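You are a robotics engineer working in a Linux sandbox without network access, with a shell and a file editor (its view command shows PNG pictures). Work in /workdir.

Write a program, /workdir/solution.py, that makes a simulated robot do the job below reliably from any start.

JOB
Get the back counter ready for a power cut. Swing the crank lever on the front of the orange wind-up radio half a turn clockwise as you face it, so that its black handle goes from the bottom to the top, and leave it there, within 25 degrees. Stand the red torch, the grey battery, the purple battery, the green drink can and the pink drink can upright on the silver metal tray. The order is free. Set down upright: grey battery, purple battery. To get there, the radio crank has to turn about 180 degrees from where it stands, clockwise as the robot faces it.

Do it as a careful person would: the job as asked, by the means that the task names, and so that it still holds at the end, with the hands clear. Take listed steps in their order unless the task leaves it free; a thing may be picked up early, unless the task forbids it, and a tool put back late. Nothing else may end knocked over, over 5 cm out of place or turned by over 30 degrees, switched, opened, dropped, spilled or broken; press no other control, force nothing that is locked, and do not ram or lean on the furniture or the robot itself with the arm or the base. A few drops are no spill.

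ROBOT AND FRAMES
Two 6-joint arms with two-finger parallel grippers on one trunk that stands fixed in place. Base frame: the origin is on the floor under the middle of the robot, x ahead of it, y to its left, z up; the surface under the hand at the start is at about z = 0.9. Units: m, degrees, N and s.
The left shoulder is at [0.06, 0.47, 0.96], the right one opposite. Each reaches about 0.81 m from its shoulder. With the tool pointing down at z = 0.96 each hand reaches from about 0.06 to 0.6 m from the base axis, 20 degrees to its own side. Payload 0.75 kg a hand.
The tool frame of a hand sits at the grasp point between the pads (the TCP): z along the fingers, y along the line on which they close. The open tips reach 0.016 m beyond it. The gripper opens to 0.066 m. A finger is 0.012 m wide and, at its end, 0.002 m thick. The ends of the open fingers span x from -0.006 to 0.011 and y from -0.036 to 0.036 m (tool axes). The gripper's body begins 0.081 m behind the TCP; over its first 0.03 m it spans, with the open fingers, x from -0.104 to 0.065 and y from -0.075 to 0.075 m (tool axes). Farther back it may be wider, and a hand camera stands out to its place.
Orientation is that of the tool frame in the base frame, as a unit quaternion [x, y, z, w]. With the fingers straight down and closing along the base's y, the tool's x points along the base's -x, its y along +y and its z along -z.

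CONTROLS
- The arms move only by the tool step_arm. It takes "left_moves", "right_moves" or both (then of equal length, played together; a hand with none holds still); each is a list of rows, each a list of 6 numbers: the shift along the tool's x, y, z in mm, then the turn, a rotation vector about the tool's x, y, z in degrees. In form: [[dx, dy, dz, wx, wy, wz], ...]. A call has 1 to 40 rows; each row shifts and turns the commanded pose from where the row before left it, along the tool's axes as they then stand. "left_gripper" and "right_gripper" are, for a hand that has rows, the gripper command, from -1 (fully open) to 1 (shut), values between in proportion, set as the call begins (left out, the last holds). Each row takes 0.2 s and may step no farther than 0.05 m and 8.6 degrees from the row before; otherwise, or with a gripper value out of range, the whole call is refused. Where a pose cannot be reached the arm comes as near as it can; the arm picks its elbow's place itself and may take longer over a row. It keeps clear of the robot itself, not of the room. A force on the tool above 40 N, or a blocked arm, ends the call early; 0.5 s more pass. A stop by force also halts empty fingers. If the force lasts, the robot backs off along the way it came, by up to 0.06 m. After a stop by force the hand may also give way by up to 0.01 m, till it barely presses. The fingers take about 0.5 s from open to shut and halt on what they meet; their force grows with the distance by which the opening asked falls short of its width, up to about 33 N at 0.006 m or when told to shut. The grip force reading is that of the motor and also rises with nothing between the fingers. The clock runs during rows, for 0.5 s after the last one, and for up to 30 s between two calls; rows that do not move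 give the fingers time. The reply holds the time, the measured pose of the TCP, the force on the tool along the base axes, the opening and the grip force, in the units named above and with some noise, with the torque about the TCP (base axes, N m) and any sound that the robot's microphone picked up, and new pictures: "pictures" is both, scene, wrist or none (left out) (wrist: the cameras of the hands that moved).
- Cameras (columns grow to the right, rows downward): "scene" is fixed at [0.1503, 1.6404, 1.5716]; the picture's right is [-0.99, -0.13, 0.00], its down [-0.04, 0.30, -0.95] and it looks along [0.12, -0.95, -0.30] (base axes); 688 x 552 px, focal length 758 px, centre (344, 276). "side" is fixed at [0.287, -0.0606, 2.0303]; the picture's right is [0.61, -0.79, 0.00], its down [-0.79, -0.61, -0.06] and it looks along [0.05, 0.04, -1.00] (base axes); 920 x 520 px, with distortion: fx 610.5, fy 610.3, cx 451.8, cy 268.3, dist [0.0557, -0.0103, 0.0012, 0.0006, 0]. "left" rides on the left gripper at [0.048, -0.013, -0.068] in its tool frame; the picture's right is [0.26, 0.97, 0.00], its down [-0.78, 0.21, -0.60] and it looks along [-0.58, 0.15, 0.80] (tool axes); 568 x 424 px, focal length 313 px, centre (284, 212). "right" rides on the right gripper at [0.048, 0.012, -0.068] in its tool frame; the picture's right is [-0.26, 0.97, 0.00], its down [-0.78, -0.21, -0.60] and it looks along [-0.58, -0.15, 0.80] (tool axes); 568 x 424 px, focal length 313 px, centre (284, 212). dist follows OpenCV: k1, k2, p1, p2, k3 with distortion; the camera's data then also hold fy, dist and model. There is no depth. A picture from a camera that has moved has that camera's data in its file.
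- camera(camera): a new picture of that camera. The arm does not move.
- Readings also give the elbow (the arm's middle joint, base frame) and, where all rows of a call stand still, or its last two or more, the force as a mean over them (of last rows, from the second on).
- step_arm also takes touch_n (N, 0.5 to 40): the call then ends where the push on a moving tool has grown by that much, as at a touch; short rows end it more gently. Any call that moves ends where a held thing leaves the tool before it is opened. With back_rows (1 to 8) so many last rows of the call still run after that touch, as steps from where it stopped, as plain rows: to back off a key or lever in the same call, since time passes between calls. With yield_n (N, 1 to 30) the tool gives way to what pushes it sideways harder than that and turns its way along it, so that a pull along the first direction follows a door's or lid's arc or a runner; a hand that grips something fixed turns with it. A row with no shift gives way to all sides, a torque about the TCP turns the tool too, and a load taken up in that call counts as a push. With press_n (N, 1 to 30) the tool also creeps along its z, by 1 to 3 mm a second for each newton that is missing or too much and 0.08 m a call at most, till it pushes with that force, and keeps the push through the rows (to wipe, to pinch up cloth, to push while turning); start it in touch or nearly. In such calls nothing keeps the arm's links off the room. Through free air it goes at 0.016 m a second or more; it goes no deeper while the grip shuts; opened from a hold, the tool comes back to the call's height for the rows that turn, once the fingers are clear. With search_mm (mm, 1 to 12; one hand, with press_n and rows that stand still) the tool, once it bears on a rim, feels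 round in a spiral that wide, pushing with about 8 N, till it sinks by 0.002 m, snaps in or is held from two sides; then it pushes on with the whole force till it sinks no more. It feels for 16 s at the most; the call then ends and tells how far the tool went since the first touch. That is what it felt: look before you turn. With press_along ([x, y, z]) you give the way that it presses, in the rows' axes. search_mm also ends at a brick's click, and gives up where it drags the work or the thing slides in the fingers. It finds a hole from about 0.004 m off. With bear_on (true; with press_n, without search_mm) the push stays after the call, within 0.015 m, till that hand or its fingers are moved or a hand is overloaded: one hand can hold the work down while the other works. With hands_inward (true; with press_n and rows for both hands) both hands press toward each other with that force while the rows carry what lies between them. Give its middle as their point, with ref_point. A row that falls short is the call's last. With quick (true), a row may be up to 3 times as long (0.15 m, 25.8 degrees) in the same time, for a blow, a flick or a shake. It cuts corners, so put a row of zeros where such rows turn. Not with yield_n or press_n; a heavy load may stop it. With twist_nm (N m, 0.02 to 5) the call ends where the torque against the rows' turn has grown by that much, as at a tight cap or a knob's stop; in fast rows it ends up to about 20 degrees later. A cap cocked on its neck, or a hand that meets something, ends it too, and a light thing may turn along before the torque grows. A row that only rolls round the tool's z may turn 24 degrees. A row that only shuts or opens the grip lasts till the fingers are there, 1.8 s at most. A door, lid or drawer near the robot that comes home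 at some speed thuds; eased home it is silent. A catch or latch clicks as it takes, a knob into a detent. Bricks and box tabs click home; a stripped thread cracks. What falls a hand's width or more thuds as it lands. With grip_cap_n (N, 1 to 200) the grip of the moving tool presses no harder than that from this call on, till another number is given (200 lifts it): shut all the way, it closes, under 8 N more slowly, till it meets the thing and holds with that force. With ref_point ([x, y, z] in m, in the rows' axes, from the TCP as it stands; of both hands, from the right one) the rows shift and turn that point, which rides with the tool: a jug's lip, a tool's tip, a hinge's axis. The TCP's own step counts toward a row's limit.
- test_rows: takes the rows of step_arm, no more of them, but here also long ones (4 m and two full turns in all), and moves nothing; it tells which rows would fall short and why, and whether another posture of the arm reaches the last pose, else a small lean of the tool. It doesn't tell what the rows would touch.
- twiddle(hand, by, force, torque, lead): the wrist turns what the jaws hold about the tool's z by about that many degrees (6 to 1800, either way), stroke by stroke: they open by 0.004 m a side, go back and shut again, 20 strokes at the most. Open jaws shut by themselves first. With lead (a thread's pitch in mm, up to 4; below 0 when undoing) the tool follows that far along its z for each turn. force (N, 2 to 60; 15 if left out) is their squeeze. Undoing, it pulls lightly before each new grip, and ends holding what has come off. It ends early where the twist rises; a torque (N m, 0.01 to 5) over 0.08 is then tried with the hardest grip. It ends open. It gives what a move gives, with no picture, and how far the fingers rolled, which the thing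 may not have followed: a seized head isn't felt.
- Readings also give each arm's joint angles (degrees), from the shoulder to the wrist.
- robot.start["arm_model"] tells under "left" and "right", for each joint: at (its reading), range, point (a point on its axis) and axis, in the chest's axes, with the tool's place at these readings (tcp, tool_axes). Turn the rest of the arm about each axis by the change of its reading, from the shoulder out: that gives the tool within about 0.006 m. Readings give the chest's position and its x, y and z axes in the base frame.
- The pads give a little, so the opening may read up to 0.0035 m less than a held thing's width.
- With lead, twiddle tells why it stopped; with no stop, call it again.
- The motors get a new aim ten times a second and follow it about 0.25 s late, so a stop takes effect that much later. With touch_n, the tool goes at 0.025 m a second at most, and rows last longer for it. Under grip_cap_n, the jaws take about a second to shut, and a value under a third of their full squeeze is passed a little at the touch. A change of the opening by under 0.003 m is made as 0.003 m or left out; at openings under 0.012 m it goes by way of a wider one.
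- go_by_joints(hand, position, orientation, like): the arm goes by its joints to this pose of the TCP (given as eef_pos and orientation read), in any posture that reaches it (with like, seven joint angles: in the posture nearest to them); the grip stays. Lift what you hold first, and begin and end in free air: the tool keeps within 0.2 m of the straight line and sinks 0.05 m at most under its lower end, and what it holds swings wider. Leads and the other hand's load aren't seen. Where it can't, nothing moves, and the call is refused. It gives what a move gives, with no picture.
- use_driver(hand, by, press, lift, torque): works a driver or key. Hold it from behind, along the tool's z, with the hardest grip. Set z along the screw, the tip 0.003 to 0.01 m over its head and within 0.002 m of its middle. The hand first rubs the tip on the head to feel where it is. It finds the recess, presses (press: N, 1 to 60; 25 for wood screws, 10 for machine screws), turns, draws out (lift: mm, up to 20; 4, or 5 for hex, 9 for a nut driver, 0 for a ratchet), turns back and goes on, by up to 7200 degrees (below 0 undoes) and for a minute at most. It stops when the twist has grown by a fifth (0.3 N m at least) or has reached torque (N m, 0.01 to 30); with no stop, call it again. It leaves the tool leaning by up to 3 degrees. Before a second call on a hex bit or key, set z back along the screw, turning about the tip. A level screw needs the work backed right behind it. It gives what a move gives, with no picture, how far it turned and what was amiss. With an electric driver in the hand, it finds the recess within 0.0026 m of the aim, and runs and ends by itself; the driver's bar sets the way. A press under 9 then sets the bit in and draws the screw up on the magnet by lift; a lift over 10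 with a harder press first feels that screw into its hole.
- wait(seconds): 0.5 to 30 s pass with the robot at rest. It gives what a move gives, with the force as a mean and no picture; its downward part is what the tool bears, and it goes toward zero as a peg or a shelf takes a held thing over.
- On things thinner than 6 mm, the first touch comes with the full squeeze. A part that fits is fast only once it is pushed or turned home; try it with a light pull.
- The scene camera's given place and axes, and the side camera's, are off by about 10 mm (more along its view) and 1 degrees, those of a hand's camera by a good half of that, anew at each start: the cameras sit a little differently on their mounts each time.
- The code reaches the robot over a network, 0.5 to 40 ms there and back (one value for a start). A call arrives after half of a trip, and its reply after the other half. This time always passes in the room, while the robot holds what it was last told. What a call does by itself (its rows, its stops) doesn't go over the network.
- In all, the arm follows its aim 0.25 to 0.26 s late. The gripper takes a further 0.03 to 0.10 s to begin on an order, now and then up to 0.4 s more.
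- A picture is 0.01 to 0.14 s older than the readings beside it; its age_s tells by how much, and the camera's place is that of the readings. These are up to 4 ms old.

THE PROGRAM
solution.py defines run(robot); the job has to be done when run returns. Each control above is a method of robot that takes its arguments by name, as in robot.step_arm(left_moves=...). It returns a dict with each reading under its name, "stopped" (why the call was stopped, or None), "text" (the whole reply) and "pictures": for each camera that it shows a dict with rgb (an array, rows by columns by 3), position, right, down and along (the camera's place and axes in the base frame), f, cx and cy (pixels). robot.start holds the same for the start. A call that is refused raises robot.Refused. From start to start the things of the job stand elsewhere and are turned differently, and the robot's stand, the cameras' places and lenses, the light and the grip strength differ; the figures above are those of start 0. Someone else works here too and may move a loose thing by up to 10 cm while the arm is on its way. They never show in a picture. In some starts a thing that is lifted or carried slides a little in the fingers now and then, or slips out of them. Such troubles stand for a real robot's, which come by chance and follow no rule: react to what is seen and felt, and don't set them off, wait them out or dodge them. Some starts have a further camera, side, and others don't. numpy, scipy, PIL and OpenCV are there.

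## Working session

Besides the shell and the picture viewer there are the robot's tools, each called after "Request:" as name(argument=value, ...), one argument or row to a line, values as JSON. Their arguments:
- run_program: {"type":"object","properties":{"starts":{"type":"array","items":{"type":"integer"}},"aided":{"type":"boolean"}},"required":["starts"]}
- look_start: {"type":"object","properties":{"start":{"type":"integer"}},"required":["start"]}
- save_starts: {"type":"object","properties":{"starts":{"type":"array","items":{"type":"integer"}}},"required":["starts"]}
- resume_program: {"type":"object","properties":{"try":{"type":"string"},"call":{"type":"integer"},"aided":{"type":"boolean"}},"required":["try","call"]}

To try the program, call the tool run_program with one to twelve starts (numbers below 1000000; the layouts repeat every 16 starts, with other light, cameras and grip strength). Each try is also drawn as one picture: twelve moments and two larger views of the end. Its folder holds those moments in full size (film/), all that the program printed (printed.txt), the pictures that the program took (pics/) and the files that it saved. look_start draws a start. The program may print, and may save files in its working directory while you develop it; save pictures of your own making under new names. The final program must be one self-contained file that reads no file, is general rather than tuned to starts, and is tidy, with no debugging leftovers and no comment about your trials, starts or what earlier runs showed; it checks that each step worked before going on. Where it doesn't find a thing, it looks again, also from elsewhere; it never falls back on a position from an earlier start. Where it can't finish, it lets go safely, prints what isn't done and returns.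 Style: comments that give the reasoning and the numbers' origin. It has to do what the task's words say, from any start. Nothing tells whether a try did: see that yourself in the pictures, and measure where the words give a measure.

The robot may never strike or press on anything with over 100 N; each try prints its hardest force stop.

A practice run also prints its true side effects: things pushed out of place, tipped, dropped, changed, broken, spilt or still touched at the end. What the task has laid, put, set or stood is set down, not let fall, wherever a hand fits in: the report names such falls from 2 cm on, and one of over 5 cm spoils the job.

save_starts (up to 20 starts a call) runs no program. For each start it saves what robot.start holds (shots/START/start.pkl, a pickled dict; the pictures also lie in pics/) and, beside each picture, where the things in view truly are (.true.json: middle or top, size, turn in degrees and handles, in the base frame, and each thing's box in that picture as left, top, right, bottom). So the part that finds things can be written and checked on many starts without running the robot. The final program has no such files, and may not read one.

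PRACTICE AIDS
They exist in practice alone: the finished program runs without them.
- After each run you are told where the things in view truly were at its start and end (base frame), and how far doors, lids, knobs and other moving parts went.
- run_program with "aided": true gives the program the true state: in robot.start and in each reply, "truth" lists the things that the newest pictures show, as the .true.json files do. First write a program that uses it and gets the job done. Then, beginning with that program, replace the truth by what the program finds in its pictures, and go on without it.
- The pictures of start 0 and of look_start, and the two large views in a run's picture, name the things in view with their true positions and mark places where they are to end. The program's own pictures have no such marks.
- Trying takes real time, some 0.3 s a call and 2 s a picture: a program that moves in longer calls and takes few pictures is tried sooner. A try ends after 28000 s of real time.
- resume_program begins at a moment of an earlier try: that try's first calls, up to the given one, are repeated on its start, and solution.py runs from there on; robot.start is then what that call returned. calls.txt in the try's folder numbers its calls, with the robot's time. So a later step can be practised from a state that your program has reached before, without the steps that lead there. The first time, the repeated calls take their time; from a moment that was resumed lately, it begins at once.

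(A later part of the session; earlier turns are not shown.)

View /workdir/runs/021_start37/film.png

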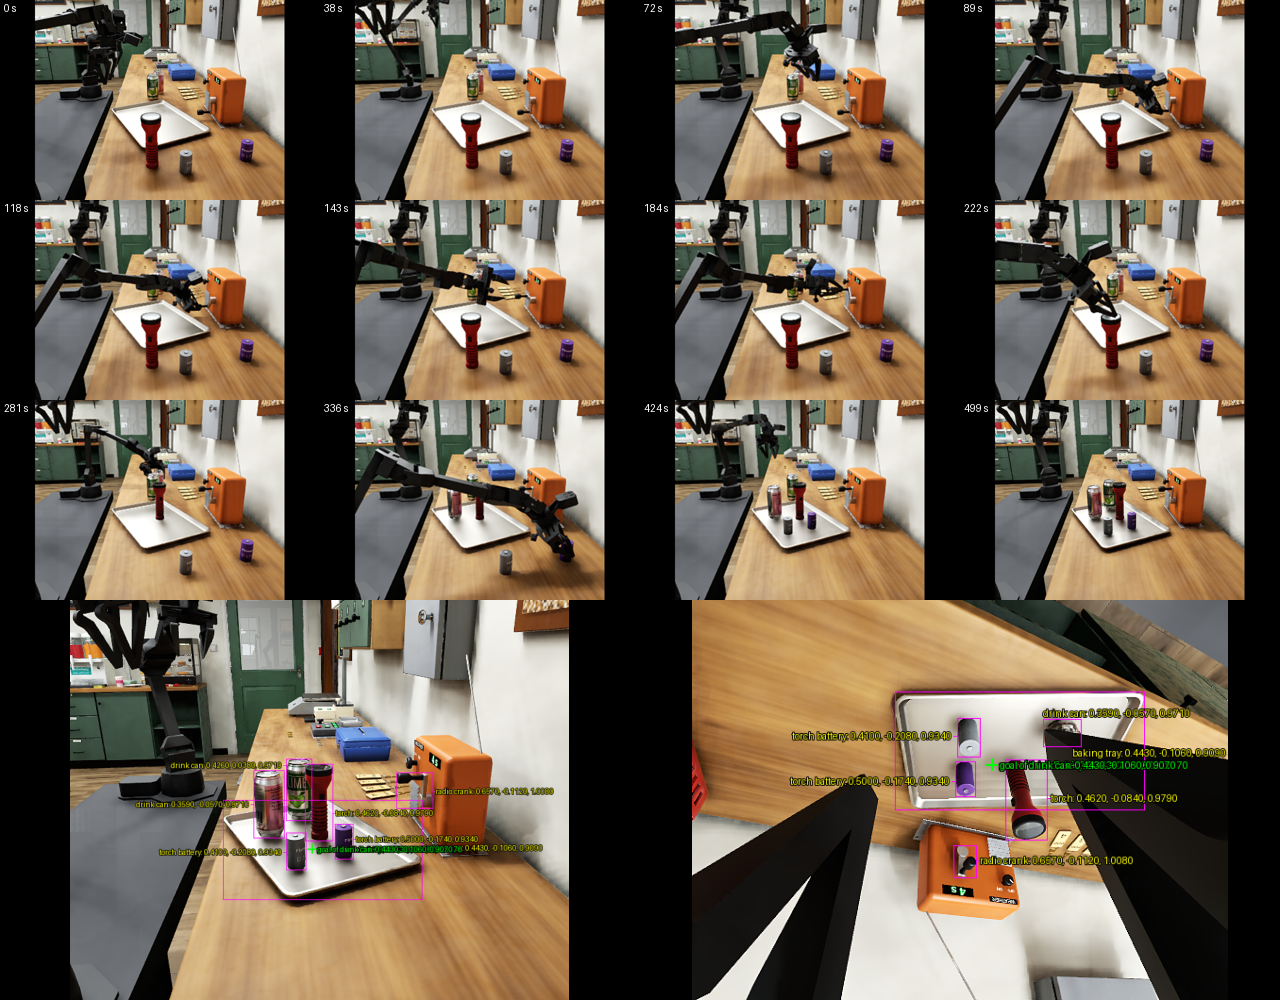

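```bash
cd /workdir && for r in 021_start37 021_start39; do echo == $r; grep -E "hover|contact|carried|SETBACK|STOPPED|box |PLAN" runs/$r/trace.txt | cut -c1-170; done; grep -E "radio" runs/021_start39/trace.txt | cut -c1-170
```

```text
== 021_start37
[9] box tray 2.49 [ 0.425 -0.087  2.056] (-18.0 19.1) 5.8
[9] box basket 0.86 [ 0.617 -0.726  0.106]
[9] box cash box 0.45 [0.612 0.764 0.966]
[15] box tray 0.78 [ 0.44  -0.109  1.927] (-3.1 -2.6) -1.6
[15] box tray 0.56 [ 0.431 -0.095  2.045] (-11.7 10.8) 5.2
[15] PLAN 1.53 ['crankr', 'red tor', 'grey br', 'pink cl', 'green l', 'purpler'] None None
[17] PLAN 1.52 ['crankr', 'red tor', 'grey br', 'pink cl', 'green l', 'purpler'] None None
[89] PLAN 0.95 ['red tor', 'grey br', 'pink cl', 'green l', 'purpler'] [ 0.418 -0.395  1.035 11.873 45.     0.   ] [ 0.504 -0.174  1.035 33.679 45.     0.   ]
[91] PLAN 0.96 ['red tor', 'purpler', 'grey br', 'pink cl', 'green l'] [ 0.419 -0.394  1.035 11.979 45.     0.   ] [ 0.466 -0.089  1.035 43.225 45.     0.   ]
[99] hover check 0.69 seen 0.38 side (-1.4) ahead (-0.7) up (1.0) roll -1.8 floor (900.4)
[102] carried at (36.2)
[107] contact (10.4)
[112] PLAN 0.84 ['pink cl', 'green l', 'purpler', 'grey br'] [  0.476   0.266   0.995 -71.067  45.      0.   ] [  0.35   -0.071   0.995 -61.824  45.      0.   ]
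[115] PLAN 0.82 ['pink cl', 'green l', 'purpler', 'grey br'] [  0.487   0.267   0.995 -55.454  45.      0.   ] [  0.35   -0.071   0.995 -61.824  45.      0.   ]
[122] hover check 0.77 seen 0.42 side (0.4) ahead (0.3) up (2.9) roll 12.3 floor (889.7)
[127] carried at (40.9)
[130] contact (19.1)
[135] PLAN 0.56 ['purpler', 'grey br', 'green l'] [ 0.702 -0.448  0.94   1.969 45.     0.   ] [ 0.504 -0.174  0.94  63.679 45.     0.   ]
[138] PLAN 0.54 ['purpler', 'grey br', 'green l'] [ 0.687 -0.392  0.94  -7.936 45.     0.   ] [ 0.504 -0.174  0.94  63.679 45.     0.   ]
[146] hover check 1.10 seen 0.63 side (-0.1) ahead (-0.7) up (0.9) roll -2.2 floor (897.3)
[151] carried at (31.1)
[158] contact (9.1)
[163] PLAN 0.34 ['grey br', 'green l'] [ 0.505 -0.434  0.94  19.613 35.     0.   ] [ 0.413 -0.214  0.94  20.913 35.     0.   ]
[165] PLAN 0.34 ['grey br', 'green l'] [ 0.505 -0.434  0.94  19.683 35.     0.   ] [ 0.413 -0.214  0.94  20.913 35.     0.   ]
[173] hover check 1.11 seen 0.72 side (-1.2) ahead (-0.3) up (-0.1) roll -1.6 floor (901.1)
[177] carried at (37.2)
[184] contact (3.7)
[189] PLAN 0.17 ['green l'] [  0.44    0.169   0.995 -53.389  45.      0.   ] [  0.415   0.026   0.995 -66.343  45.      0.   ]
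[192] PLAN 0.17 ['green l'] [  0.448   0.17    0.995 -52.703  45.      0.   ] [  0.415   0.026   0.995 -66.343  45.      0.   ]
[200] hover check 0.76 seen 0.41 side (0.7) ahead (1.0) up (1.2) roll 13.8 floor (893.0)
[204] carried at (38.9)
[211] contact (3.1)
[221] box tray 0.60 [ 0.448 -0.105  1.949] (4.6 0.5) -0.3
[221] box tray 0.34 [ 0.435 -0.108  1.962] (-8.4 -1.9) 0.4
== 021_start39
[9] box tray 2.66 [0.553 0.097 1.602] (-1.3 -4.1) 0.8
[9] box basket 2.38 [ 0.64  -0.501 -0.013]
[9] box cash box 0.41 [0.788 0.945 0.381]
[15] box tray 0.61 [0.553 0.096 1.588] (-1.5 -4.7) -0.0
[15] box tray 0.63 [0.555 0.112 1.556] (0.8 10.6) -1.8
[15] PLAN 2.53 ['crankl', 'red tol', 'purpler', 'grey br', 'pink cl', 'green l'] None None
[18] PLAN 2.54 ['crankl', 'red tol', 'purpler', 'grey br', 'pink cl', 'green l'] None None
[88] PLAN 1.16 ['red tol', 'purpler', 'grey br', 'pink cl', 'green l'] [  0.353  -0.103   1.035 -62.911  55.      0.   ] [  0.554   0.104   1.035 -21.559  55.      0.   ]
[90] PLAN 1.15 ['red tol', 'purpler', 'grey br', 'pink cl', 'green l'] [  0.351  -0.11    1.035 -63.321  55.      0.   ] [  0.554   0.104   1.035 -21.559  55.      0.   ]
[97] hover check 0.46 seen 0.25 side (2.8) ahead (3.9) up (-2.1) roll -4.8 floor (908.6)
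[101] carried at (27.0)
[110] contact (0.8)
[115] PLAN 1.00 ['purpler', 'grey br', 'pink cl', 'green l'] [ 0.554 -0.136  0.94  79.007 55.     0.   ] [ 0.587 -0.021  0.94  25.439 55.     0.   ]
[118] PLAN 1.00 ['purpler', 'grey br', 'pink cl', 'green l'] [ 0.553 -0.134  0.94  79.27  55.     0.   ] [ 0.587 -0.021  0.94  25.439 55.     0.   ]
[126] hover check 0.61 seen 0.48 side (2.3) ahead (-1.0) up (-13.1) roll 2.9 floor (912.3)
[130] carried at (37.4)
[138] contact (-2.1)
[143] PLAN 0.69 ['pink cl', 'grey br', 'green l'] [ 0.547  0.436  0.995 40.962 45.     0.   ] [  0.587   0.198   0.995 -42.345  45.      0.   ]
[146] PLAN 0.67 ['pink cl', 'grey br', 'green l'] [ 0.556  0.427  0.995 25.038 45.     0.   ] [  0.587   0.198   0.995 -42.345  45.      0.   ]
[154] hover check 0.89 seen 0.36 side (-0.0) ahead (-0.5) up (1.2) roll -6.9 floor (899.9)
[159] carried at (36.1)
[164] contact (11.4)
[169] PLAN 0.49 ['grey br', 'green l'] [ 0.436 -0.276  0.94  -2.762 45.     0.   ] [ 0.488  0.01   0.94  33.297 45.     0.   ]
[172] PLAN 0.49 ['grey br', 'green l'] [ 0.439 -0.273  0.94  -2.484 45.     0.   ] [ 0.488  0.01   0.94  33.297 45.     0.   ]
[180] hover check 1.07 seen 0.67 side (-0.3) ahead (3.1) up (0.7) roll 7.7 floor (898.4)
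[183] carried at (35.6)
[188] contact (10.9)
[193] PLAN 0.27 ['green l'] [ 0.579  0.535  0.995  7.141 35.     0.   ] [  0.488   0.198   0.995 -32.506  35.      0.   ]
[196] PLAN 0.27 ['green l'] [ 0.578  0.53   0.995  6.57  35.     0.   ] [  0.488   0.198   0.995 -32.506  35.      0.   ]
[203] hover check 1.00 seen 0.41 side (0.9) ahead (-1.4) up (0.8) roll -5.8 floor (902.5)
[207] carried at (37.6)
[213] contact (5.1)
[223] box tray 0.37 [0.55  0.096 1.59 ] (-3.7 -5.0) 0.1
[223] box tray 0.38 [0.549 0.111 1.604] (-5.2 10.5) 0.9
[9] radio 0.25 -9 (809.2 134.4 985.0) handle (739.9 133.5 913.7) 0.0 (66.9 -6.5 -21.3) tilt [-0.3 -1.5 -0.8] bias [0. 0. 0.]
[9] radio 0.34 2 (792.6 176.8 985.0) handle (710.0 128.8 934.2) 0.0 (37.0 -11.2 -0.8) tilt [ 3.6 -1.3  3.1] bias [0. 0. 0.]
[9] radio 0.21 -89 (767.6 86.9 985.0) handle (704.4 4.4 977.1) 0.0 (31.4 -135.6 42.1) tilt [ 3.  -1.1  3.5] bias [0. 0. 0.]
[9] radio 0.43 -5 (741.3 144.9 985.0) handle (690.4 148.0 966.5) 0.0 (17.4 8.0 31.5) tilt [-4.5 -0.3  2.1] bias [0. 0. 0.]
[18] radio 0.60 1 (739.9 133.8 985.0) handle (672.6 136.5 941.1) 0.0 (-0.4 -3.5 6.1) tilt [-0.1 -0.8 -0.7] bias [1.2 2.6 2.9]
[21] radio 0.55 -1 (737.7 139.7 985.0) handle (673.4 139.4 940.3) 0.0 (0.4 -0.6 5.3) tilt [-0.5  1.9 -0.6] bias [1.1 2.5 3.6]
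[23] radio 0.57 -1 (737.8 140.2 985.0) handle (673.3 139.9 940.7) 0.0 (0.3 -0.1 5.7) tilt [-0.1  1.7 -0.3] bias [0.8 2.5 3.7]
[45] radio 0.56 55 (733.3 139.5 985.0) handle (667.2 181.3 961.2) 57.0 (-5.8 -0.7 3.2) tilt [-0.8 -0.1 -0.6] bias [0.8 2.5 3.7]
[47] radio 0.57 58 (734.4 137.1 985.0) handle (669.9 180.3 959.5) 57.0 (-3.1 -1.7 1.5) tilt [-0.2  2.  -0.7] bias [0.8 2.5 3.6]
[59] radio 0.56 94 (733.5 137.8 985.0) handle (667.9 189.5 990.4) 94.3 (-5.1 -0.5 1.4) tilt [-1.   0.9 -1. ] bias [0.8 2.5 3.6]
[61] radio 0.57 95 (731.3 138.5 985.0) handle (665.6 188.7 985.4) 94.3 (-7.4 -1.3 -3.6) tilt [-0.7  0.6  0. ] bias [0.6 2.4 3.7]
[73] radio 0.64 148 (731.7 138.5 985.0) handle (665.5 165.5 1032.3) 148.2 (-7.5 -0.5 4.3) tilt [-0.6 -0.3 -0.3] bias [0.6 2.4 3.7]
[75] radio 0.62 148 (730.2 141.4 985.0) handle (664.6 169.3 1027.1) 148.2 (-8.4 3.3 -0.9) tilt [-0.3  1.  -1.2] bias [0.6 2.3 3.6]
[88] radio 0.58 185 (731.8 138.7 985.0) handle (665.3 134.1 1040.4) 186.1 (-7.7 -0.9 5.4) tilt [-0.3 -0.8  0.1] bias [0.6 2.3 3.6]
[226] radio 0.63 184 (742.2 138.8 985.0) handle (672.1 133.6 1042.1) 186.1 (-0.9 -1.4 7.1) tilt [-0.4 -1.6  1.1] bias [1.4 2.5 3.5]
```

Request:
run_program(
  starts=[32,4,42,43],
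  aided=true,
)

```text
start 32: the program ran to its end; ended at 712 s after 304 calls; force stops 0; side effects: torch red tipped; picture: runs/022_start32/film.png
truly, at the start (base frame, m): radio crank middle [0.657, 0.09, 0.961], turned to 0.0 degrees (shut 0.0, open 360.0); torch battery middle [0.308, -0.386, 0.93], turned -103.0 degrees; baking tray middle [0.475, 0.037, 0.909], turned 82.0 degrees; torch middle [0.38, -0.243, 0.975], turned 52.0 degrees; torch battery middle [0.503, -0.314, 0.93], turned 45.0 degrees; drink can middle [0.364, 0.408, 0.967], turned 133.0 degrees; drink can middle [0.368, 0.303, 0.967], turned -91.0 degrees; pod key middle [0.566, 0.479, 0.904], turned -90.0 degrees; pod key middle [0.566, 0.422, 0.904], turned -84.0 degrees
truly, at the end (base frame, m): radio crank middle [0.657, 0.088, 1.009], turned to 183.9 degrees (shut 0.0, open 360.0); torch battery middle [0.435, 0.005, 0.934], turned -66.0 degrees; baking tray middle [0.473, 0.037, 0.909], turned 83.0 degrees; torch middle [0.397, -0.176, 0.93], turned 5.0 degrees; torch battery middle [0.523, -0.075, 0.934], turned 22.0 degrees; drink can middle [0.508, 0.095, 0.971], turned 118.0 degrees; drink can middle [0.417, 0.138, 0.971], turned -106.0 degrees
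truly, parts that move: radio crank turns from 0 (shut) to 360 (open) degrees: 0 at the start, 0 to 183.9 on the way, 183.9 at the end; wind-up radio power switch turns from 0 (shut) to 90 (open) degrees: 0 at the start, 0 to 0 on the way, 0 at the end; pod key cabinet door turns from 0 (shut) to 105 (open) degrees: 0 at the start, 0 to 0 on the way, 0 at the end; petty cash box lid turns from 0 (shut) to 105 (open) degrees: -0 at the start, -0 to -0 on the way, -0 at the end
Setback (crank): the crank's handle slipped out
Setback (red torch): the red torch doesn't show where it was
Setback (red torch): the red torch is nowhere in sight
Setback (red torch): the red torch is nowhere in sight
Not done: red torch
calls 305 time 712.3 cpu 128

start 4: the program ran to its end; ended at 541 s after 233 calls; force stops 0; side effects: none; picture: runs/022_start4/film.png
truly, at the start (base frame, m): radio crank middle [0.657, 0.14, 0.961], turned to 0.0 degrees (shut 0.0, open 360.0); torch battery middle [0.341, -0.252, 0.93], turned -22.0 degrees; baking tray middle [0.479, 0.142, 0.909], turned 102.0 degrees; torch middle [0.402, -0.143, 0.975], turned 105.0 degrees; torch battery middle [0.511, -0.242, 0.93], turned -160.0 degrees; drink can middle [0.344, 0.523, 0.967], turned -59.0 degrees; drink can middle [0.433, 0.468, 0.967], turned -3.0 degrees; wind-up radio power switch middle [0.67, 0.25, 1.035], turned to 0.0 degrees (shut 0.0, open 90.0); pod key middle [0.599, 0.43, 0.904], turned -72.0 degrees; post tray middle [0.585, -0.5, 0.932], turned -90.0 degrees; pod key middle [0.6, 0.486, 0.904], turned -78.0 degrees; pod key middle [0.6, 0.543, 0.904], turned -84.0 degrees
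truly, at the end (base frame, m): radio crank middle [0.657, 0.139, 1.009], turned to 181.8 degrees (shut 0.0, open 360.0); torch battery middle [0.533, 0.024, 0.934], turned 18.0 degrees; baking tray middle [0.479, 0.142, 0.909], turned 102.0 degrees; torch middle [0.447, 0.127, 0.979], turned 155.0 degrees; torch battery middle [0.433, 0.031, 0.934], turned -122.0 degrees; drink can middle [0.485, 0.239, 0.971], turned -98.0 degrees; drink can middle [0.39, 0.219, 0.971], turned -25.0 degrees
truly, parts that move: radio crank turns from 0 (shut) to 360 (open) degrees: 0 at the start, 0 to 181.8 on the way, 181.8 at the end; wind-up radio power switch turns from 0 (shut) to 90 (open) degrees: 0 at the start, 0 to 0 on the way, 0 at the end
Setback (purple battery): the purple battery doesn't show where it was
Done: the crank is at the top and all five things stand on the tray.
calls 234 time 540.9 cpu 82

start 42: the program ran to its end; ended at 528 s after 223 calls; force stops 0; side effects: none; picture: runs/022_start42/film.png
truly, at the start (base frame, m): radio crank middle [0.657, 0.09, 0.961], turned to 0.0 degrees (shut 0.0, open 360.0); torch battery middle [0.333, -0.348, 0.93], turned 74.0 degrees; baking tray middle [0.506, -0.01, 0.909], turned -107.0 degrees; torch middle [0.409, -0.344, 0.975], turned 66.0 degrees; torch battery middle [0.479, -0.378, 0.93], turned -158.0 degrees; drink can middle [0.314, 0.366, 0.967], turned -167.0 degrees; drink can middle [0.452, 0.281, 0.967], turned -90.0 degrees; pod key middle [0.565, 0.284, 0.904], turned -72.0 degrees; pod key middle [0.566, 0.34, 0.904], turned -78.0 degrees; wind-up radio power switch middle [0.67, 0.2, 1.035], turned to 0.0 degrees (shut 0.0, open 90.0); pod key middle [0.566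, 0.397, 0.904], turned -84.0 degrees
truly, at the end (base frame, m): radio crank middle [0.657, 0.09, 1.009], turned to 179.6 degrees (shut 0.0, open 360.0); torch battery middle [0.463, 0.008, 0.934], turned 128.0 degrees; baking tray middle [0.506, -0.01, 0.909], turned -107.0 degrees; torch middle [0.562, -0.019, 0.979], turned 72.0 degrees; torch battery middle [0.533, -0.102, 0.934], turned -120.0 degrees; drink can middle [0.437, -0.08, 0.971], turned -173.0 degrees; drink can middle [0.522, 0.086, 0.971], turned -91.0 degrees
truly, parts that move: radio crank turns from 0 (shut) to 360 (open) degrees: 0 at the start, -0.4 to 179.6 on the way, 179.6 at the end; wind-up radio power switch turns from 0 (shut) to 90 (open) degrees: 0 at the start, 0 to 0 on the way, 0 at the end
Done: the crank is at the top and all five things stand on the tray.
calls 224 time 528.1 cpu 81

start 43: the program ran to its end; ended at 808 s after 322 calls; force stops 0; side effects: can lime tipped; picture: runs/022_start43/film.png
truly, at the start (base frame, m): radio crank middle [0.707, -0.06, 0.961], turned to 0.0 degrees (shut 0.0, open 360.0); torch battery middle [0.504, -0.425, 0.93], turned -14.0 degrees; baking tray middle [0.481, -0.014, 0.909], turned 8.0 degrees; torch middle [0.474, -0.337, 0.975], turned -178.0 degrees; torch battery middle [0.547, -0.265, 0.93], turned -126.0 degrees; drink can middle [0.361, 0.348, 0.967], turned 121.0 degrees; drink can middle [0.393, 0.243, 0.967], turned 161.0 degrees; pod key middle [0.615, 0.265, 0.904], turned -72.0 degrees; pod key middle [0.616, 0.321, 0.904], turned -78.0 degrees
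truly, at the end (base frame, m): radio crank middle [0.707, -0.057, 1.008], turned to 171.5 degrees (shut 0.0, open 360.0); torch battery middle [0.35, -0.054, 0.934], turned 34.0 degrees; baking tray middle [0.48, -0.014, 0.909], turned 8.0 degrees; torch middle [0.536, -0.027, 0.979], turned -168.0 degrees; torch battery middle [0.45, -0.077, 0.934], turned -75.0 degrees; drink can middle [0.136, 0.123, 0.074], turned -137.0 degrees; drink can middle [0.429, 0.024, 0.971], turned 173.0 degrees
truly, parts that move: radio crank turns from 0 (shut) to 360 (open) degrees: 0 at the start, -0.4 to 171.5 on the way, 171.5 at the end; wind-up radio power switch turns from 0 (shut) to 90 (open) degrees: 0 at the start, 0 to 0 on the way, 0 at the end; pod key cabinet door turns from 0 (shut) to 105 (open) degrees: 0 at the start, 0 to 0 on the way, 0 at the end; petty cash box lid turns from 0 (shut) to 105 (open) degrees: -0 at the start, -0 to -0 on the way, -0 at the end; pitch eight post box door turns from 0 (shut) to 88 (open) degrees: 0 at the start, 0 to 0 on the way, 0 at the end
Setback (crank): the crank's handle slipped out
Setback (green can): the green can doesn't show where it was put
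Setback (green can): the green can is nowhere in sight
Setback (green can): the green can is nowhere in sight
Not done: green can
calls 323 time 807.6 cpu 145
```

```bash
cd /workdir && cut -c1-190 runs/022_start32/trace.txt | sed -n 8,135p
```

```text
[9]    r <genexpr>/sweep_views t19 (252 -474 1273.6) lag (-1.2 -3.8 -2.1) r1.0 F -1,2,-5 w65.9 g0 off (-8.1 -3.8 3.6)
[9] radio 0.04 252 (603.1 381.9 985.0) handle (545.8 333.9 1026.5) 0.0 (-77.2 243.9 91.5) tilt [ 2.7  1.2 -1.1] bias [0. 0. 0.]
[9] radio 0.42 -1 (738.5 101.4 985.0) handle (639.9 77.9 907.9) 0.0 (16.9 -12.1 -27.1) tilt [-4.4 -1.4  6. ] bias [0. 0. 0.]
[9] radio 0.54 -3 (704.2 74.5 985.0) handle (633.5 81.8 932.7) 0.0 (10.5 -8.2 -2.3) tilt [ 1.3  0.7 -2.2] bias [0. 0. 0.]
[9] radio 0.42 -7 (690.1 89.4 985.0) handle (640.6 63.7 929.3) 0.0 (17.6 -26.3 -5.7) tilt [1.6 1.3 1.3] bias [0. 0. 0.]
[9] see red torch 1.00 seen 1.00 rng 0.43 at (390.1 -252.3) err (9.0 -10.1) tilt 0 axis [-0.4  1.2] bias [ 2.5 -0.9  3.1]
[9] see grey battery 1.21 seen 0.84 rng 0.42 at (313.0 -390.2) err (8.0 -1.2) tilt 0 axis [0.4 2.2] bias [ 2.5 -0.9  3.1]
[9] see purple battery 1.22 seen 1.00 rng 0.54 at (516.7 -325.6) err (19.7 -12.0) tilt 0 axis [-0.   1.3] bias [ 2.5 -0.9  3.1]
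[9] see green can 1.00 seen 0.86 rng 0.40 at (363.7 403.0) err (-7.5 -0.0) tilt 0 axis [ 0.4 -0.7] bias [-2.4 -0.9 -1.7]
[9] see pink can 0.97 seen 1.00 rng 0.42 at (365.4 299.3) err (-5.6 -0.9) tilt 0 axis [ 0.  -1.9] bias [-2.4 -0.9 -1.7]
[9] box tray 2.12 [0.491 0.021 1.374] (16.3 -16.4) -3.3
[9] box basket 1.46 [ 0.586 -0.571 -0.036]
[9] box cash box 0.73 [0.696 0.862 0.028]
[10]    r park/travel t40 (190 -324 1271.9) lag (-3.4 -5.6 1.5) r1.3 F -4,-5,-19 w65.9 g0 off (-2.3 -4.4 1.9)
[11]    l view_tray/travel t46 (354 163 1173.4) lag (0.8 -1.3 -6.0) r1.1 F -14,16,-18 w65.9 g0 off (1.9 -2.4 -6.6)
[12]    l view_tray/look t47 (354 163 1173.4) lag (0.8 -1.3 -6.0) r1.1 F -14,16,-18 w65.9 g0
[13]    l park/travel t51 (198 322 1267.6) lag (-1.5 -2.4 -2.8) r0.9 F -2,5,-13 w65.9 g0 off (-0.4 -3.5 -2.4)
[14]    r view_tray/travel t55 (337 -154 1182.5) lag (-2.6 -2.2 3.1) r0.7 F -15,-16,-19 w65.9 g0 off (-1.6 -1.1 2.5)
[15]    r view_tray/look t56 (337 -154 1182.4) lag (-2.7 -2.3 3.0) r0.6 F -16,-16,-21 w65.9 g0
[15] box tray 0.57 [0.464 0.039 1.399] (-11.1 1.8) -1.8
[15] box tray 0.66 [0.482 0.027 1.399] (7.2 -10.4) -1.8
[15] PLAN 2.05 ['crankl', 'grey br', 'red tor', 'green l', 'purpler', 'pink cl'] None None
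[16]    r park/travel t66 (185 -319 1271.1) lag (-3.4 -4.6 0.7) r0.9 F -2,-6,-16 w65.9 g0 off (-2.4 -3.4 1.1)
[17]    l preview/travel t72 (517 188 1113.1) lag (-0.7 -1.1 -6.3) r1.1 F -18,10,-12 w65.9 g0 off (0.5 -1.9 -6.9)
[18]    l preview/look t73 (517 188 1113.1) lag (-0.7 -1.1 -6.3) r1.1 F -19,9,-12 w65.9 g0
[18] radio 0.56 2 (697.3 84.8 985.0) handle (620.5 89.0 929.1) 0.0 (-2.5 -1.0 -5.9) tilt [-1.9 -2.5  1.7] bias [-2.4 -0.9 -1.7]
[18] PLAN 1.97 ['crankl', 'grey br', 'red tor', 'green l', 'purpler', 'pink cl'] None None
[19]    l swing_crank/fingers t79 (517 188 1113.2) lag (-0.6 -0.9 -6.2) r1.2 F -14,8,-9 w52.1 g0
[20]    l swing_crank/travel t82 (576 110 977.9) lag (-0.7 4.9 -9.1) r1.9 F -14,12,-0 w52.1 g0 off (0.3 4.0 -9.9)
[21]    l swing_crank/look t83 (576 110 977.2) lag (-0.5 4.8 -9.8) r1.9 F -14,13,0 w52.1 g0
[21] radio 0.59 -0 (695.5 92.0 985.0) handle (631.1 93.3 930.5) 0.0 (8.1 3.3 -4.5) tilt [-1.4  1.7 -0.5] bias [-1.9 -1.4 -3.2]
[22]    l swing_crank/take_handle t85 (586 111 971.4) lag (-1.5 2.0 -9.1) r1.4 F -15,13,-3 w52.1 g0 off (-0.5 1.3 -10.0)
[23]    l take_handle/look t86 (586 111 971.3) lag (-1.4 2.0 -9.2) r1.4 F -14,11,-1 w52.1 g0
[23] radio 0.61 -1 (696.5 93.3 985.0) handle (631.8 93.0 929.9) 0.0 (8.8 3.0 -5.1) tilt [-0.7  1.8 -0. ] bias [-2.3 -1.4 -3.4]
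[24]    l swing_crank/take_handle t88 (603 105 946.0) lag (-2.4 2.7 -9.0) r1.6 F -16,13,0 w52.1 g0 off (-1.5 1.9 -10.1)
[25]    l settle/shift t89 (606 103 954.8) lag (-0.8 1.9 -10.0) r1.7 F -17,14,-2 w52.1 g0 off (0.1 1.2 -9.3)
[26]    l take_handle/shift t92 (630 94 931.3) lag (0.0 2.0 -9.4) r1.4 F -20,16,-1 w52.1 g0 off (0.8 1.4 -10.6)
[27]    l take_handle/fingers t96 (631 94 932.6) lag (1.2 2.1 -8.1) r1.2 F -8,8,1 w21.9 g9
[28]    l swing_crank/wind t96 (631 95 932.7) lag (-1.6 -10.5 -0.2) r1.0 F 11,-13,7 w22.1 g10 ang -0 push 2 [-16.  48.  -3.] q [44. 60.]
[29]    l swing_crank/wind t98 (631 95 932.8) lag (-3.5 -15.1 -0.3) r1.4 F 16,-21,7 w22.1 g10 ang 0 push 4 [-16.  48.  -3.] q [44. 60.]
[30]    l swing_crank/wind t98 (631 96 931.6) lag (-6.0 -19.1 -1.8) r2.0 F 20,-22,6 w21.9 g9 ang 0 push 7 [-16.  48.  -3.] q [44. 60.]
[31]    l swing_crank/wind t99 (631 99 929.1) lag (-8.2 -21.2 -3.8) r2.3 F 4,-12,2 w21.1 g6 ang 1 push 9 [-15.  48.  -2.] q [44. 60.]
[32]    l swing_crank/wind t101 (631 103 928.4) lag (-9.1 -22.5 -4.2) r2.2 F 9,-18,5 w20.5 g9 ang 5 push 10 [-14.  48.   1.] q [44. 61.]
[33]    l swing_crank/wind t102 (631 108 928.2) lag (-9.5 -23.4 -7.4) r2.4 F 4,-12,3 w20.5 g8 ang 9 push 11 [-12.  48.   4.] q [44. 61.]
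[34]    l swing_crank/wind t103 (632 112 928.7) lag (-10.0 -24.4 -11.2) r2.6 F 5,-16,1 w20.0 g9 ang 14 push 12 [-9. 48.  8.] q [44. 61.]
[35]    l swing_crank/wind t104 (632 116 930.1) lag (-11.8 -26.2 -15.1) r2.7 F 13,-25,2 w20.0 g9 ang 19 push 13 [-7. 49. 12.] q [44. 61.]
[36]    l swing_crank/wind t106 (632 118 931.7) lag (-12.4 -27.8 -19.7) r3.1 F 5,-18,-1 w20.0 g10 ang 22 push 14 [-5. 49. 15.] q [44. 61.]
[37]    l swing_crank/wind t106 (632 122 933.6) lag (-13.7 -28.1 -24.4) r3.2 F 1,-13,-3 w20.0 g9 ang 26 push 16 [-4. 50. 18.] q [44. 61.]
[38]    l swing_crank/wind t107 (633 124 935.3) lag (-14.0 -29.5 -30.3) r3.5 F 7,-20,-3 w19.7 g12 ang 30 push 17 [-2. 51. 21.] q [44. 61.]
[39]    l swing_crank/wind t108 (633 126 937.1) lag (-14.7 -30.9 -35.8) r4.2 F 3,-19,-6 w20.0 g12 ang 33 push 18 [-1. 51. 23.] q [43. 61.]
[40]    l swing_crank/wind t109 (633 130 939.5) lag (-16.1 -30.4 -41.0) r4.7 F -8,-8,-10 w20.0 g13 ang 36 push 20 [ 0. 51. 25.] q [43. 61.]
[41]    l swing_crank/wind t110 (634 133 943.0) lag (-15.4 -29.2 -46.5) r5.0 F 2,-17,-10 w20.0 g13 ang 40 push 21 [ 2. 52. 29.] q [43. 61.]
[42]    l swing_crank/leave_handle t112 (634 134 943.6) lag (0.4 0.8 0.6) r0.3 F -18,15,4 w19.7 g11
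[43]    l leave_handle/fingers t113 (634 135 939.0) lag (0.9 1.7 -4.0) r0.8 F -15,13,3 w51.6 g0
[44]    l swing_crank/leave_handle t115 (589 133 973.7) lag (3.6 -0.1 -28.0) r2.6 F 17,-15,-2 w51.6 g0 off (2.3 1.2 -16.3)
[45]    l swing_crank/travel t118 (569 133 982.4) lag (3.6 0.5 -26.5) r2.7 F 15,-14,-1 w51.6 g0 off (2.0 1.9 -15.2)
[46]    l swing_crank/look t119 (569 133 982.4) lag (3.6 0.5 -26.5) r2.7 F 15,-14,-2 w51.6 g0
[46] radio 0.58 48 (696.2 94.3 985.0) handle (630.7 132.5 952.2) 48.0 (7.7 5.5 0.2) tilt [-1.2  1.  -0.3] bias [-2.3 -1.4 -3.4]
[47]    l swing_crank/take_handle t121 (579 136 988.8) lag (-1.3 2.2 -8.6) r1.2 F -14,11,-1 w51.6 g0 off (-0.3 1.4 -9.5)
[48]    l take_handle/look t122 (579 136 988.8) lag (-1.3 2.2 -8.6) r1.2 F -15,12,-1 w51.6 g0
[48] radio 0.55 48 (695.4 94.0 985.0) handle (630.0 131.8 952.2) 48.0 (7.0 4.8 0.2) tilt [-0.9  0.8 -0.3] bias [-2.5 -1.5 -3.4]
[49]    l swing_crank/take_handle t124 (598 135 966.0) lag (-1.3 2.0 -8.4) r1.5 F -14,13,1 w51.6 g0 off (-0.4 1.2 -9.4)
[50]    l settle/shift t125 (599 134 968.7) lag (-0.1 0.8 -30.8) r3.2 F 2,-3,-6 w51.6 g0 off (0.1 0.6 -14.2)
[51]    l settle/shift t126 (599 133 971.6) lag (-0.0 -0.0 -33.3) r3.2 F -2,2,-9 w51.6 g0 off (0.1 -0.2 -16.7)
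[52]    l settle/shift t127 (599 133 973.3) lag (0.2 -0.3 -34.6) r3.3 F -1,1,-9 w51.6 g0 off (0.3 -0.4 -18.0)
[53]    l take_handle/shift t129 (627 134 963.1) lag (-0.7 2.3 -8.5) r1.5 F -18,14,-0 w51.6 g0 off (0.2 1.6 -9.5)
[54]    l settle/shift t130 (628 134 957.8) lag (2.1 2.4 -2.3) r0.8 F 3,-2,5 w51.6 g0 off (1.3 3.1 -8.0)
[55]    l settle/shift t131 (628 133 955.3) lag (0.9 4.7 -6.2) r1.3 F -9,7,3 w51.6 g0 off (1.5 4.2 -8.0)
[56]    l take_handle/fingers t135 (628 132 952.5) lag (0.9 3.4 -9.0) r1.1 F -9,8,1 w21.9 g9
[57]    l swing_crank/wind t137 (628 134 956.0) lag (-12.7 -23.3 -50.3) r5.2 F -3,-7,-14 w21.9 g13 ang 48 push 20 [ 0. 55. 14.] q [40. 66.]
[58]    l swing_crank/wind t138 (630 136 961.4) lag (-10.5 -21.2 -54.6) r5.1 F 6,-15,-12 w21.9 g14 ang 53 push 21 [ 1. 56. 20.] q [40. 66.]
[59]    l swing_crank/wind t139 (633 137 968.7) lag (-7.8 -17.6 -58.7) r5.1 F 9,-17,-13 w21.9 g13 ang 60 push 21 [ 2. 59. 27.] q [40. 66.]
[60]    l swing_crank/wind t140 (635 138 977.3) lag (-6.4 -10.5 -61.8) r5.4 F -7,-1,-18 w21.9 g14 ang 68 push 21 [ 4. 62. 36.] q [40. 66.]
[61] STOPPED in row 3 (left hand): the held thing left the tool; the commanded pose is now the measured one
[62]    l swing_crank/wind t144 (640 138 1010.6) lag (0.1 -0.3 -4.6) r0.5 F 0,0,4 w0.0 g25 ang 80 push 20 [ 6. 65. 47.] q [39. 64.]
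[62] SETBACK the crank's handle slipped out
[63]    l swing_crank/leave_handle t145 (640 138 1007.5) lag (0.3 -0.1 -3.1) r0.2 F 0,-0,5 w0.0 g25
[64]    l leave_handle/fingers t146 (641 139 1003.9) lag (0.7 1.4 -6.7) r0.5 F 4,-3,6 w51.8 g0
[65]    l swing_crank/leave_handle t149 (588 132 1027.6) lag (4.1 -2.2 -29.6) r2.8 F 18,-16,-1 w51.8 g0 off (2.1 -0.2 -18.1)
[66]    l withdraw/fingers t150 (587 133 1027.8) lag (3.5 -0.9 -29.4) r2.6 F 17,-17,-1 w65.9 g0
[67]    l attempt/withdraw t153 (552 128 1062.2) lag (4.1 -3.5 -26.1) r2.2 F 15,-15,-0 w65.9 g0 off (1.8 -0.8 -15.3)
[68]    l rise/shift t154 (551 127 1088.2) lag (3.5 -3.3 -32.4) r3.1 F 2,0,-8 w65.9 g0 off (1.6 -1.1 -17.1)
[68] PLAN 1.16 ['crankl', 'grey br', 'red tor', 'green l', 'purpler', 'pink cl'] None None
[69]    l preview/travel t163 (507 205 1111.3) lag (-0.9 -0.1 -8.2) r0.8 F -16,10,-11 w65.9 g0 off (0.4 -0.9 -8.7)
[70]    l preview/look t164 (507 205 1111.3) lag (-0.9 -0.1 -8.2) r0.8 F -16,9,-10 w65.9 g0
[70] radio 0.58 86 (698.1 93.8 985.0) handle (623.5 138.9 978.4) 85.7 (0.5 -1.1 -2.6) tilt [-0.2 -2.6  2.5] bias [-2.5 -1.5 -3.4]
[70] PLAN 1.16 ['crankl', 'grey br', 'red tor', 'green l', 'purpler', 'pink cl'] None None
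[71]    l swing_crank/fingers t169 (507 206 1111.6) lag (-1.4 0.7 -7.9) r1.2 F -13,7,-7 w51.0 g0
[72]    l swing_crank/travel t174 (563 134 1011.4) lag (-1.9 1.2 -10.1) r1.2 F -14,15,-2 w51.0 g0 off (-1.0 0.3 -11.0)
[73]    l swing_crank/look t174 (563 134 1011.4) lag (-1.9 1.2 -10.1) r1.2 F -13,17,-2 w51.0 g0
[73] radio 0.57 86 (694.3 93.0 985.0) handle (628.5 144.9 984.8) 85.7 (5.5 4.9 3.8) tilt [-1.2  1.  -1.2] bias [-1.9 -1.7 -4.2]
[74]    l swing_crank/take_handle t180 (568 137 1002.7) lag (0.2 0.8 -5.1) r0.5 F 2,-0,4 w51.0 g0 off (-0.2 1.3 -10.3)
[75]    l take_handle/look t181 (568 137 1002.7) lag (0.2 0.8 -5.1) r0.5 F 2,-0,5 w51.0 g0
[75] radio 0.58 86 (694.0 91.6 985.0) handle (628.2 141.2 986.1) 85.7 (5.2 1.2 5.1) tilt [-0.7  0.5  0.4] bias [-2.1 -1.8 -4.1]
[76]    l swing_crank/take_handle t183 (589 136 986.3) lag (-3.7 1.6 -11.1) r1.2 F -15,13,2 w51.0 g0 off (-2.9 0.7 -12.2)
[77]    l settle/shift t184 (592 134 992.9) lag (-1.4 -1.0 -31.3) r3.0 F -3,2,-7 w51.0 g0 off (-1.6 -0.7 -15.3)
[78]    l settle/shift t185 (592 134 993.9) lag (-1.1 -1.8 -34.8) r3.2 F -1,1,-8 w51.0 g0 off (-1.4 -1.4 -18.7)
[79]    l settle/shift t186 (592 136 998.7) lag (0.3 -2.5 -29.2) r2.7 F 13,-14,-4 w51.0 g0 off (-1.3 -0.9 -17.6)
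[80]    l take_handle/shift t189 (623 141 993.2) lag (-3.5 0.6 -10.7) r1.3 F -16,13,1 w51.0 g0 off (-2.8 -0.1 -11.8)
[81]    l settle/shift t190 (624 141 989.0) lag (-1.5 -0.6 -5.8) r0.4 F 3,-4,6 w51.0 g0 off (-2.0 -0.1 -11.3)
[82]    l take_handle/fingers t194 (624 142 988.0) lag (-1.2 -0.3 -6.8) r0.5 F -4,3,3 w24.0 g9
[83]    l swing_crank/wind t195 (624 140 994.1) lag (-0.5 -0.2 -63.7) r6.2 F -7,5,-17 w23.8 g12 ang 86 push 20 [ 9. 73. 91.] q [40. 70.]
[84]    l swing_crank/wind t197 (626 137 1001.8) lag (3.9 4.5 -62.1) r5.8 F 10,-11,-14 w23.2 g13 ang 93 push 20 [ 8. 75. 98.] q [40. 70.]
[85]    l swing_crank/wind t198 (627 133 1008.1) lag (6.4 11.8 -59.1) r5.8 F -8,10,-15 w23.0 g12 ang 103 push 20 [  8.  77. 108.] q [40. 70.]
[86]    l swing_crank/wind t200 (627 128 1016.7) lag (8.9 16.5 -51.4) r5.5 F -7,9,-11 w22.4 g12 ang 112 push 19 [  7.  80. 116.] q [40. 70.]
[87]    l swing_crank/wind t201 (626 119 1027.0) lag (10.4 20.1 -36.1) r4.5 F -4,10,-5 w22.1 g11 ang 126 push 18 [  6.  83. 130.] q [40. 70.]
[88]    l swing_crank/leave_handle t202 (626 119 1027.3) lag (0.0 0.3 0.3) r0.2 F -0,1,6 w22.1 g11
[89]    l leave_handle/fingers t203 (626 119 1022.8) lag (0.6 0.3 -4.2) r0.3 F 1,-1,5 w52.1 g0
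[90]    l swing_crank/leave_handle t206 (567 113 1026.8) lag (2.4 -2.2 -29.0) r2.7 F 14,-15,-4 w52.1 g0 off (0.6 -0.0 -17.7)
[91]    l swing_crank/travel t214 (560 121 1050.0) lag (0.6 -3.5 -32.3) r3.5 F -1,2,-8 w52.1 g0 off (-0.7 -2.2 -16.4)
[92]    l swing_crank/look t215 (560 121 1050.0) lag (0.6 -3.5 -32.3) r3.5 F -1,1,-9 w52.1 g0
[92] radio 0.65 142 (692.6 95.1 985.0) handle (626.7 125.6 1026.0) 141.0 (3.7 4.6 2.0) tilt [-0.6  0.1  0.4] bias [-2.1 -1.8 -4.1]
[93]    l swing_crank/take_handle t218 (566 127 1042.1) lag (-0.4 1.1 -8.1) r0.8 F 4,-5,4 w52.1 g0 off (-0.7 1.3 -13.5)
[94]    l take_handle/look t219 (566 127 1042.1) lag (-0.4 1.1 -8.1) r0.8 F 4,-5,5 w52.1 g0
[94] radio 0.64 141 (693.7 94.2 985.0) handle (627.8 126.5 1028.4) 141.0 (4.8 5.5 4.4) tilt [-0.5  0.6 -0.8] bias [-2.1 -1.8 -4.2]
[95]    l swing_crank/take_handle t222 (589 126 1029.6) lag (-2.9 0.9 -11.0) r1.1 F -11,8,1 w52.1 g0 off (-2.0 -0.0 -11.9)
[96]    l settle/shift t223 (591 125 1035.4) lag (-0.5 -2.6 -32.1) r3.2 F -4,4,-6 w52.1 g0 off (-1.6 -1.6 -15.7)
[97]    l settle/shift t224 (591 125 1036.2) lag (-0.3 -2.8 -36.2) r3.5 F -1,1,-10 w52.1 g0 off (-1.5 -1.7 -19.8)
[98]    l settle/shift t224 (591 125 1040.7) lag (-0.2 -3.3 -36.0) r3.5 F 0,0,-8 w52.1 g0 off (-1.4 -2.1 -19.6)
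[99]    l take_handle/shift t227 (624 129 1036.7) lag (-2.8 0.8 -11.6) r1.3 F -16,13,-2 w52.1 g0 off (-2.0 0.1 -12.6)
[100]    l settle/shift t228 (625 127 1033.0) lag (-1.1 0.6 -6.3) r0.4 F 2,-3,5 w52.1 g0 off (-1.0 0.5 -10.7)
[101]    l settle/shift t229 (625 127 1030.3) lag (-0.8 0.2 -4.9) r0.4 F 2,-4,6 w52.1 g0 off (-1.1 0.5 -10.7)
[102]    l take_handle/fingers t233 (624 126 1028.6) lag (-1.6 -1.4 -6.6) r0.7 F 1,-3,5 w23.2 g9
[103]    l swing_crank/wind t234 (626 121 1028.1) lag (12.4 25.5 -25.0) r4.3 F -5,12,-1 w22.1 g8 ang 142 push 13 [ -2.  71. -25.] q [35. 70.]
[104]    l swing_crank/wind t235 (627 115 1031.3) lag (13.0 27.1 -20.1) r3.8 F -10,18,-2 w21.6 g8 ang 146 push 14 [ -3.  71. -21.] q [35. 70.]
[105]    l swing_crank/wind t236 (626 108 1033.1) lag (13.2 28.1 -13.5) r3.9 F -16,24,2 w21.3 g9 ang 155 push 14 [ -5.  72. -12.] q [35. 70.]
[106]    l swing_crank/wind t238 (626 100 1034.3) lag (14.6 28.0 -5.7) r3.7 F -11,19,3 w21.9 g11 ang 165 push 13 [-7. 73. -2.] q [35. 70.]
[107]    l swing_crank/wind t239 (626 91 1029.1) lag (14.0 26.0 -3.3) r3.2 F -5,14,5 w20.3 g9 ang 174 push 13 [-10.  73.   7.] q [35. 70.]
```

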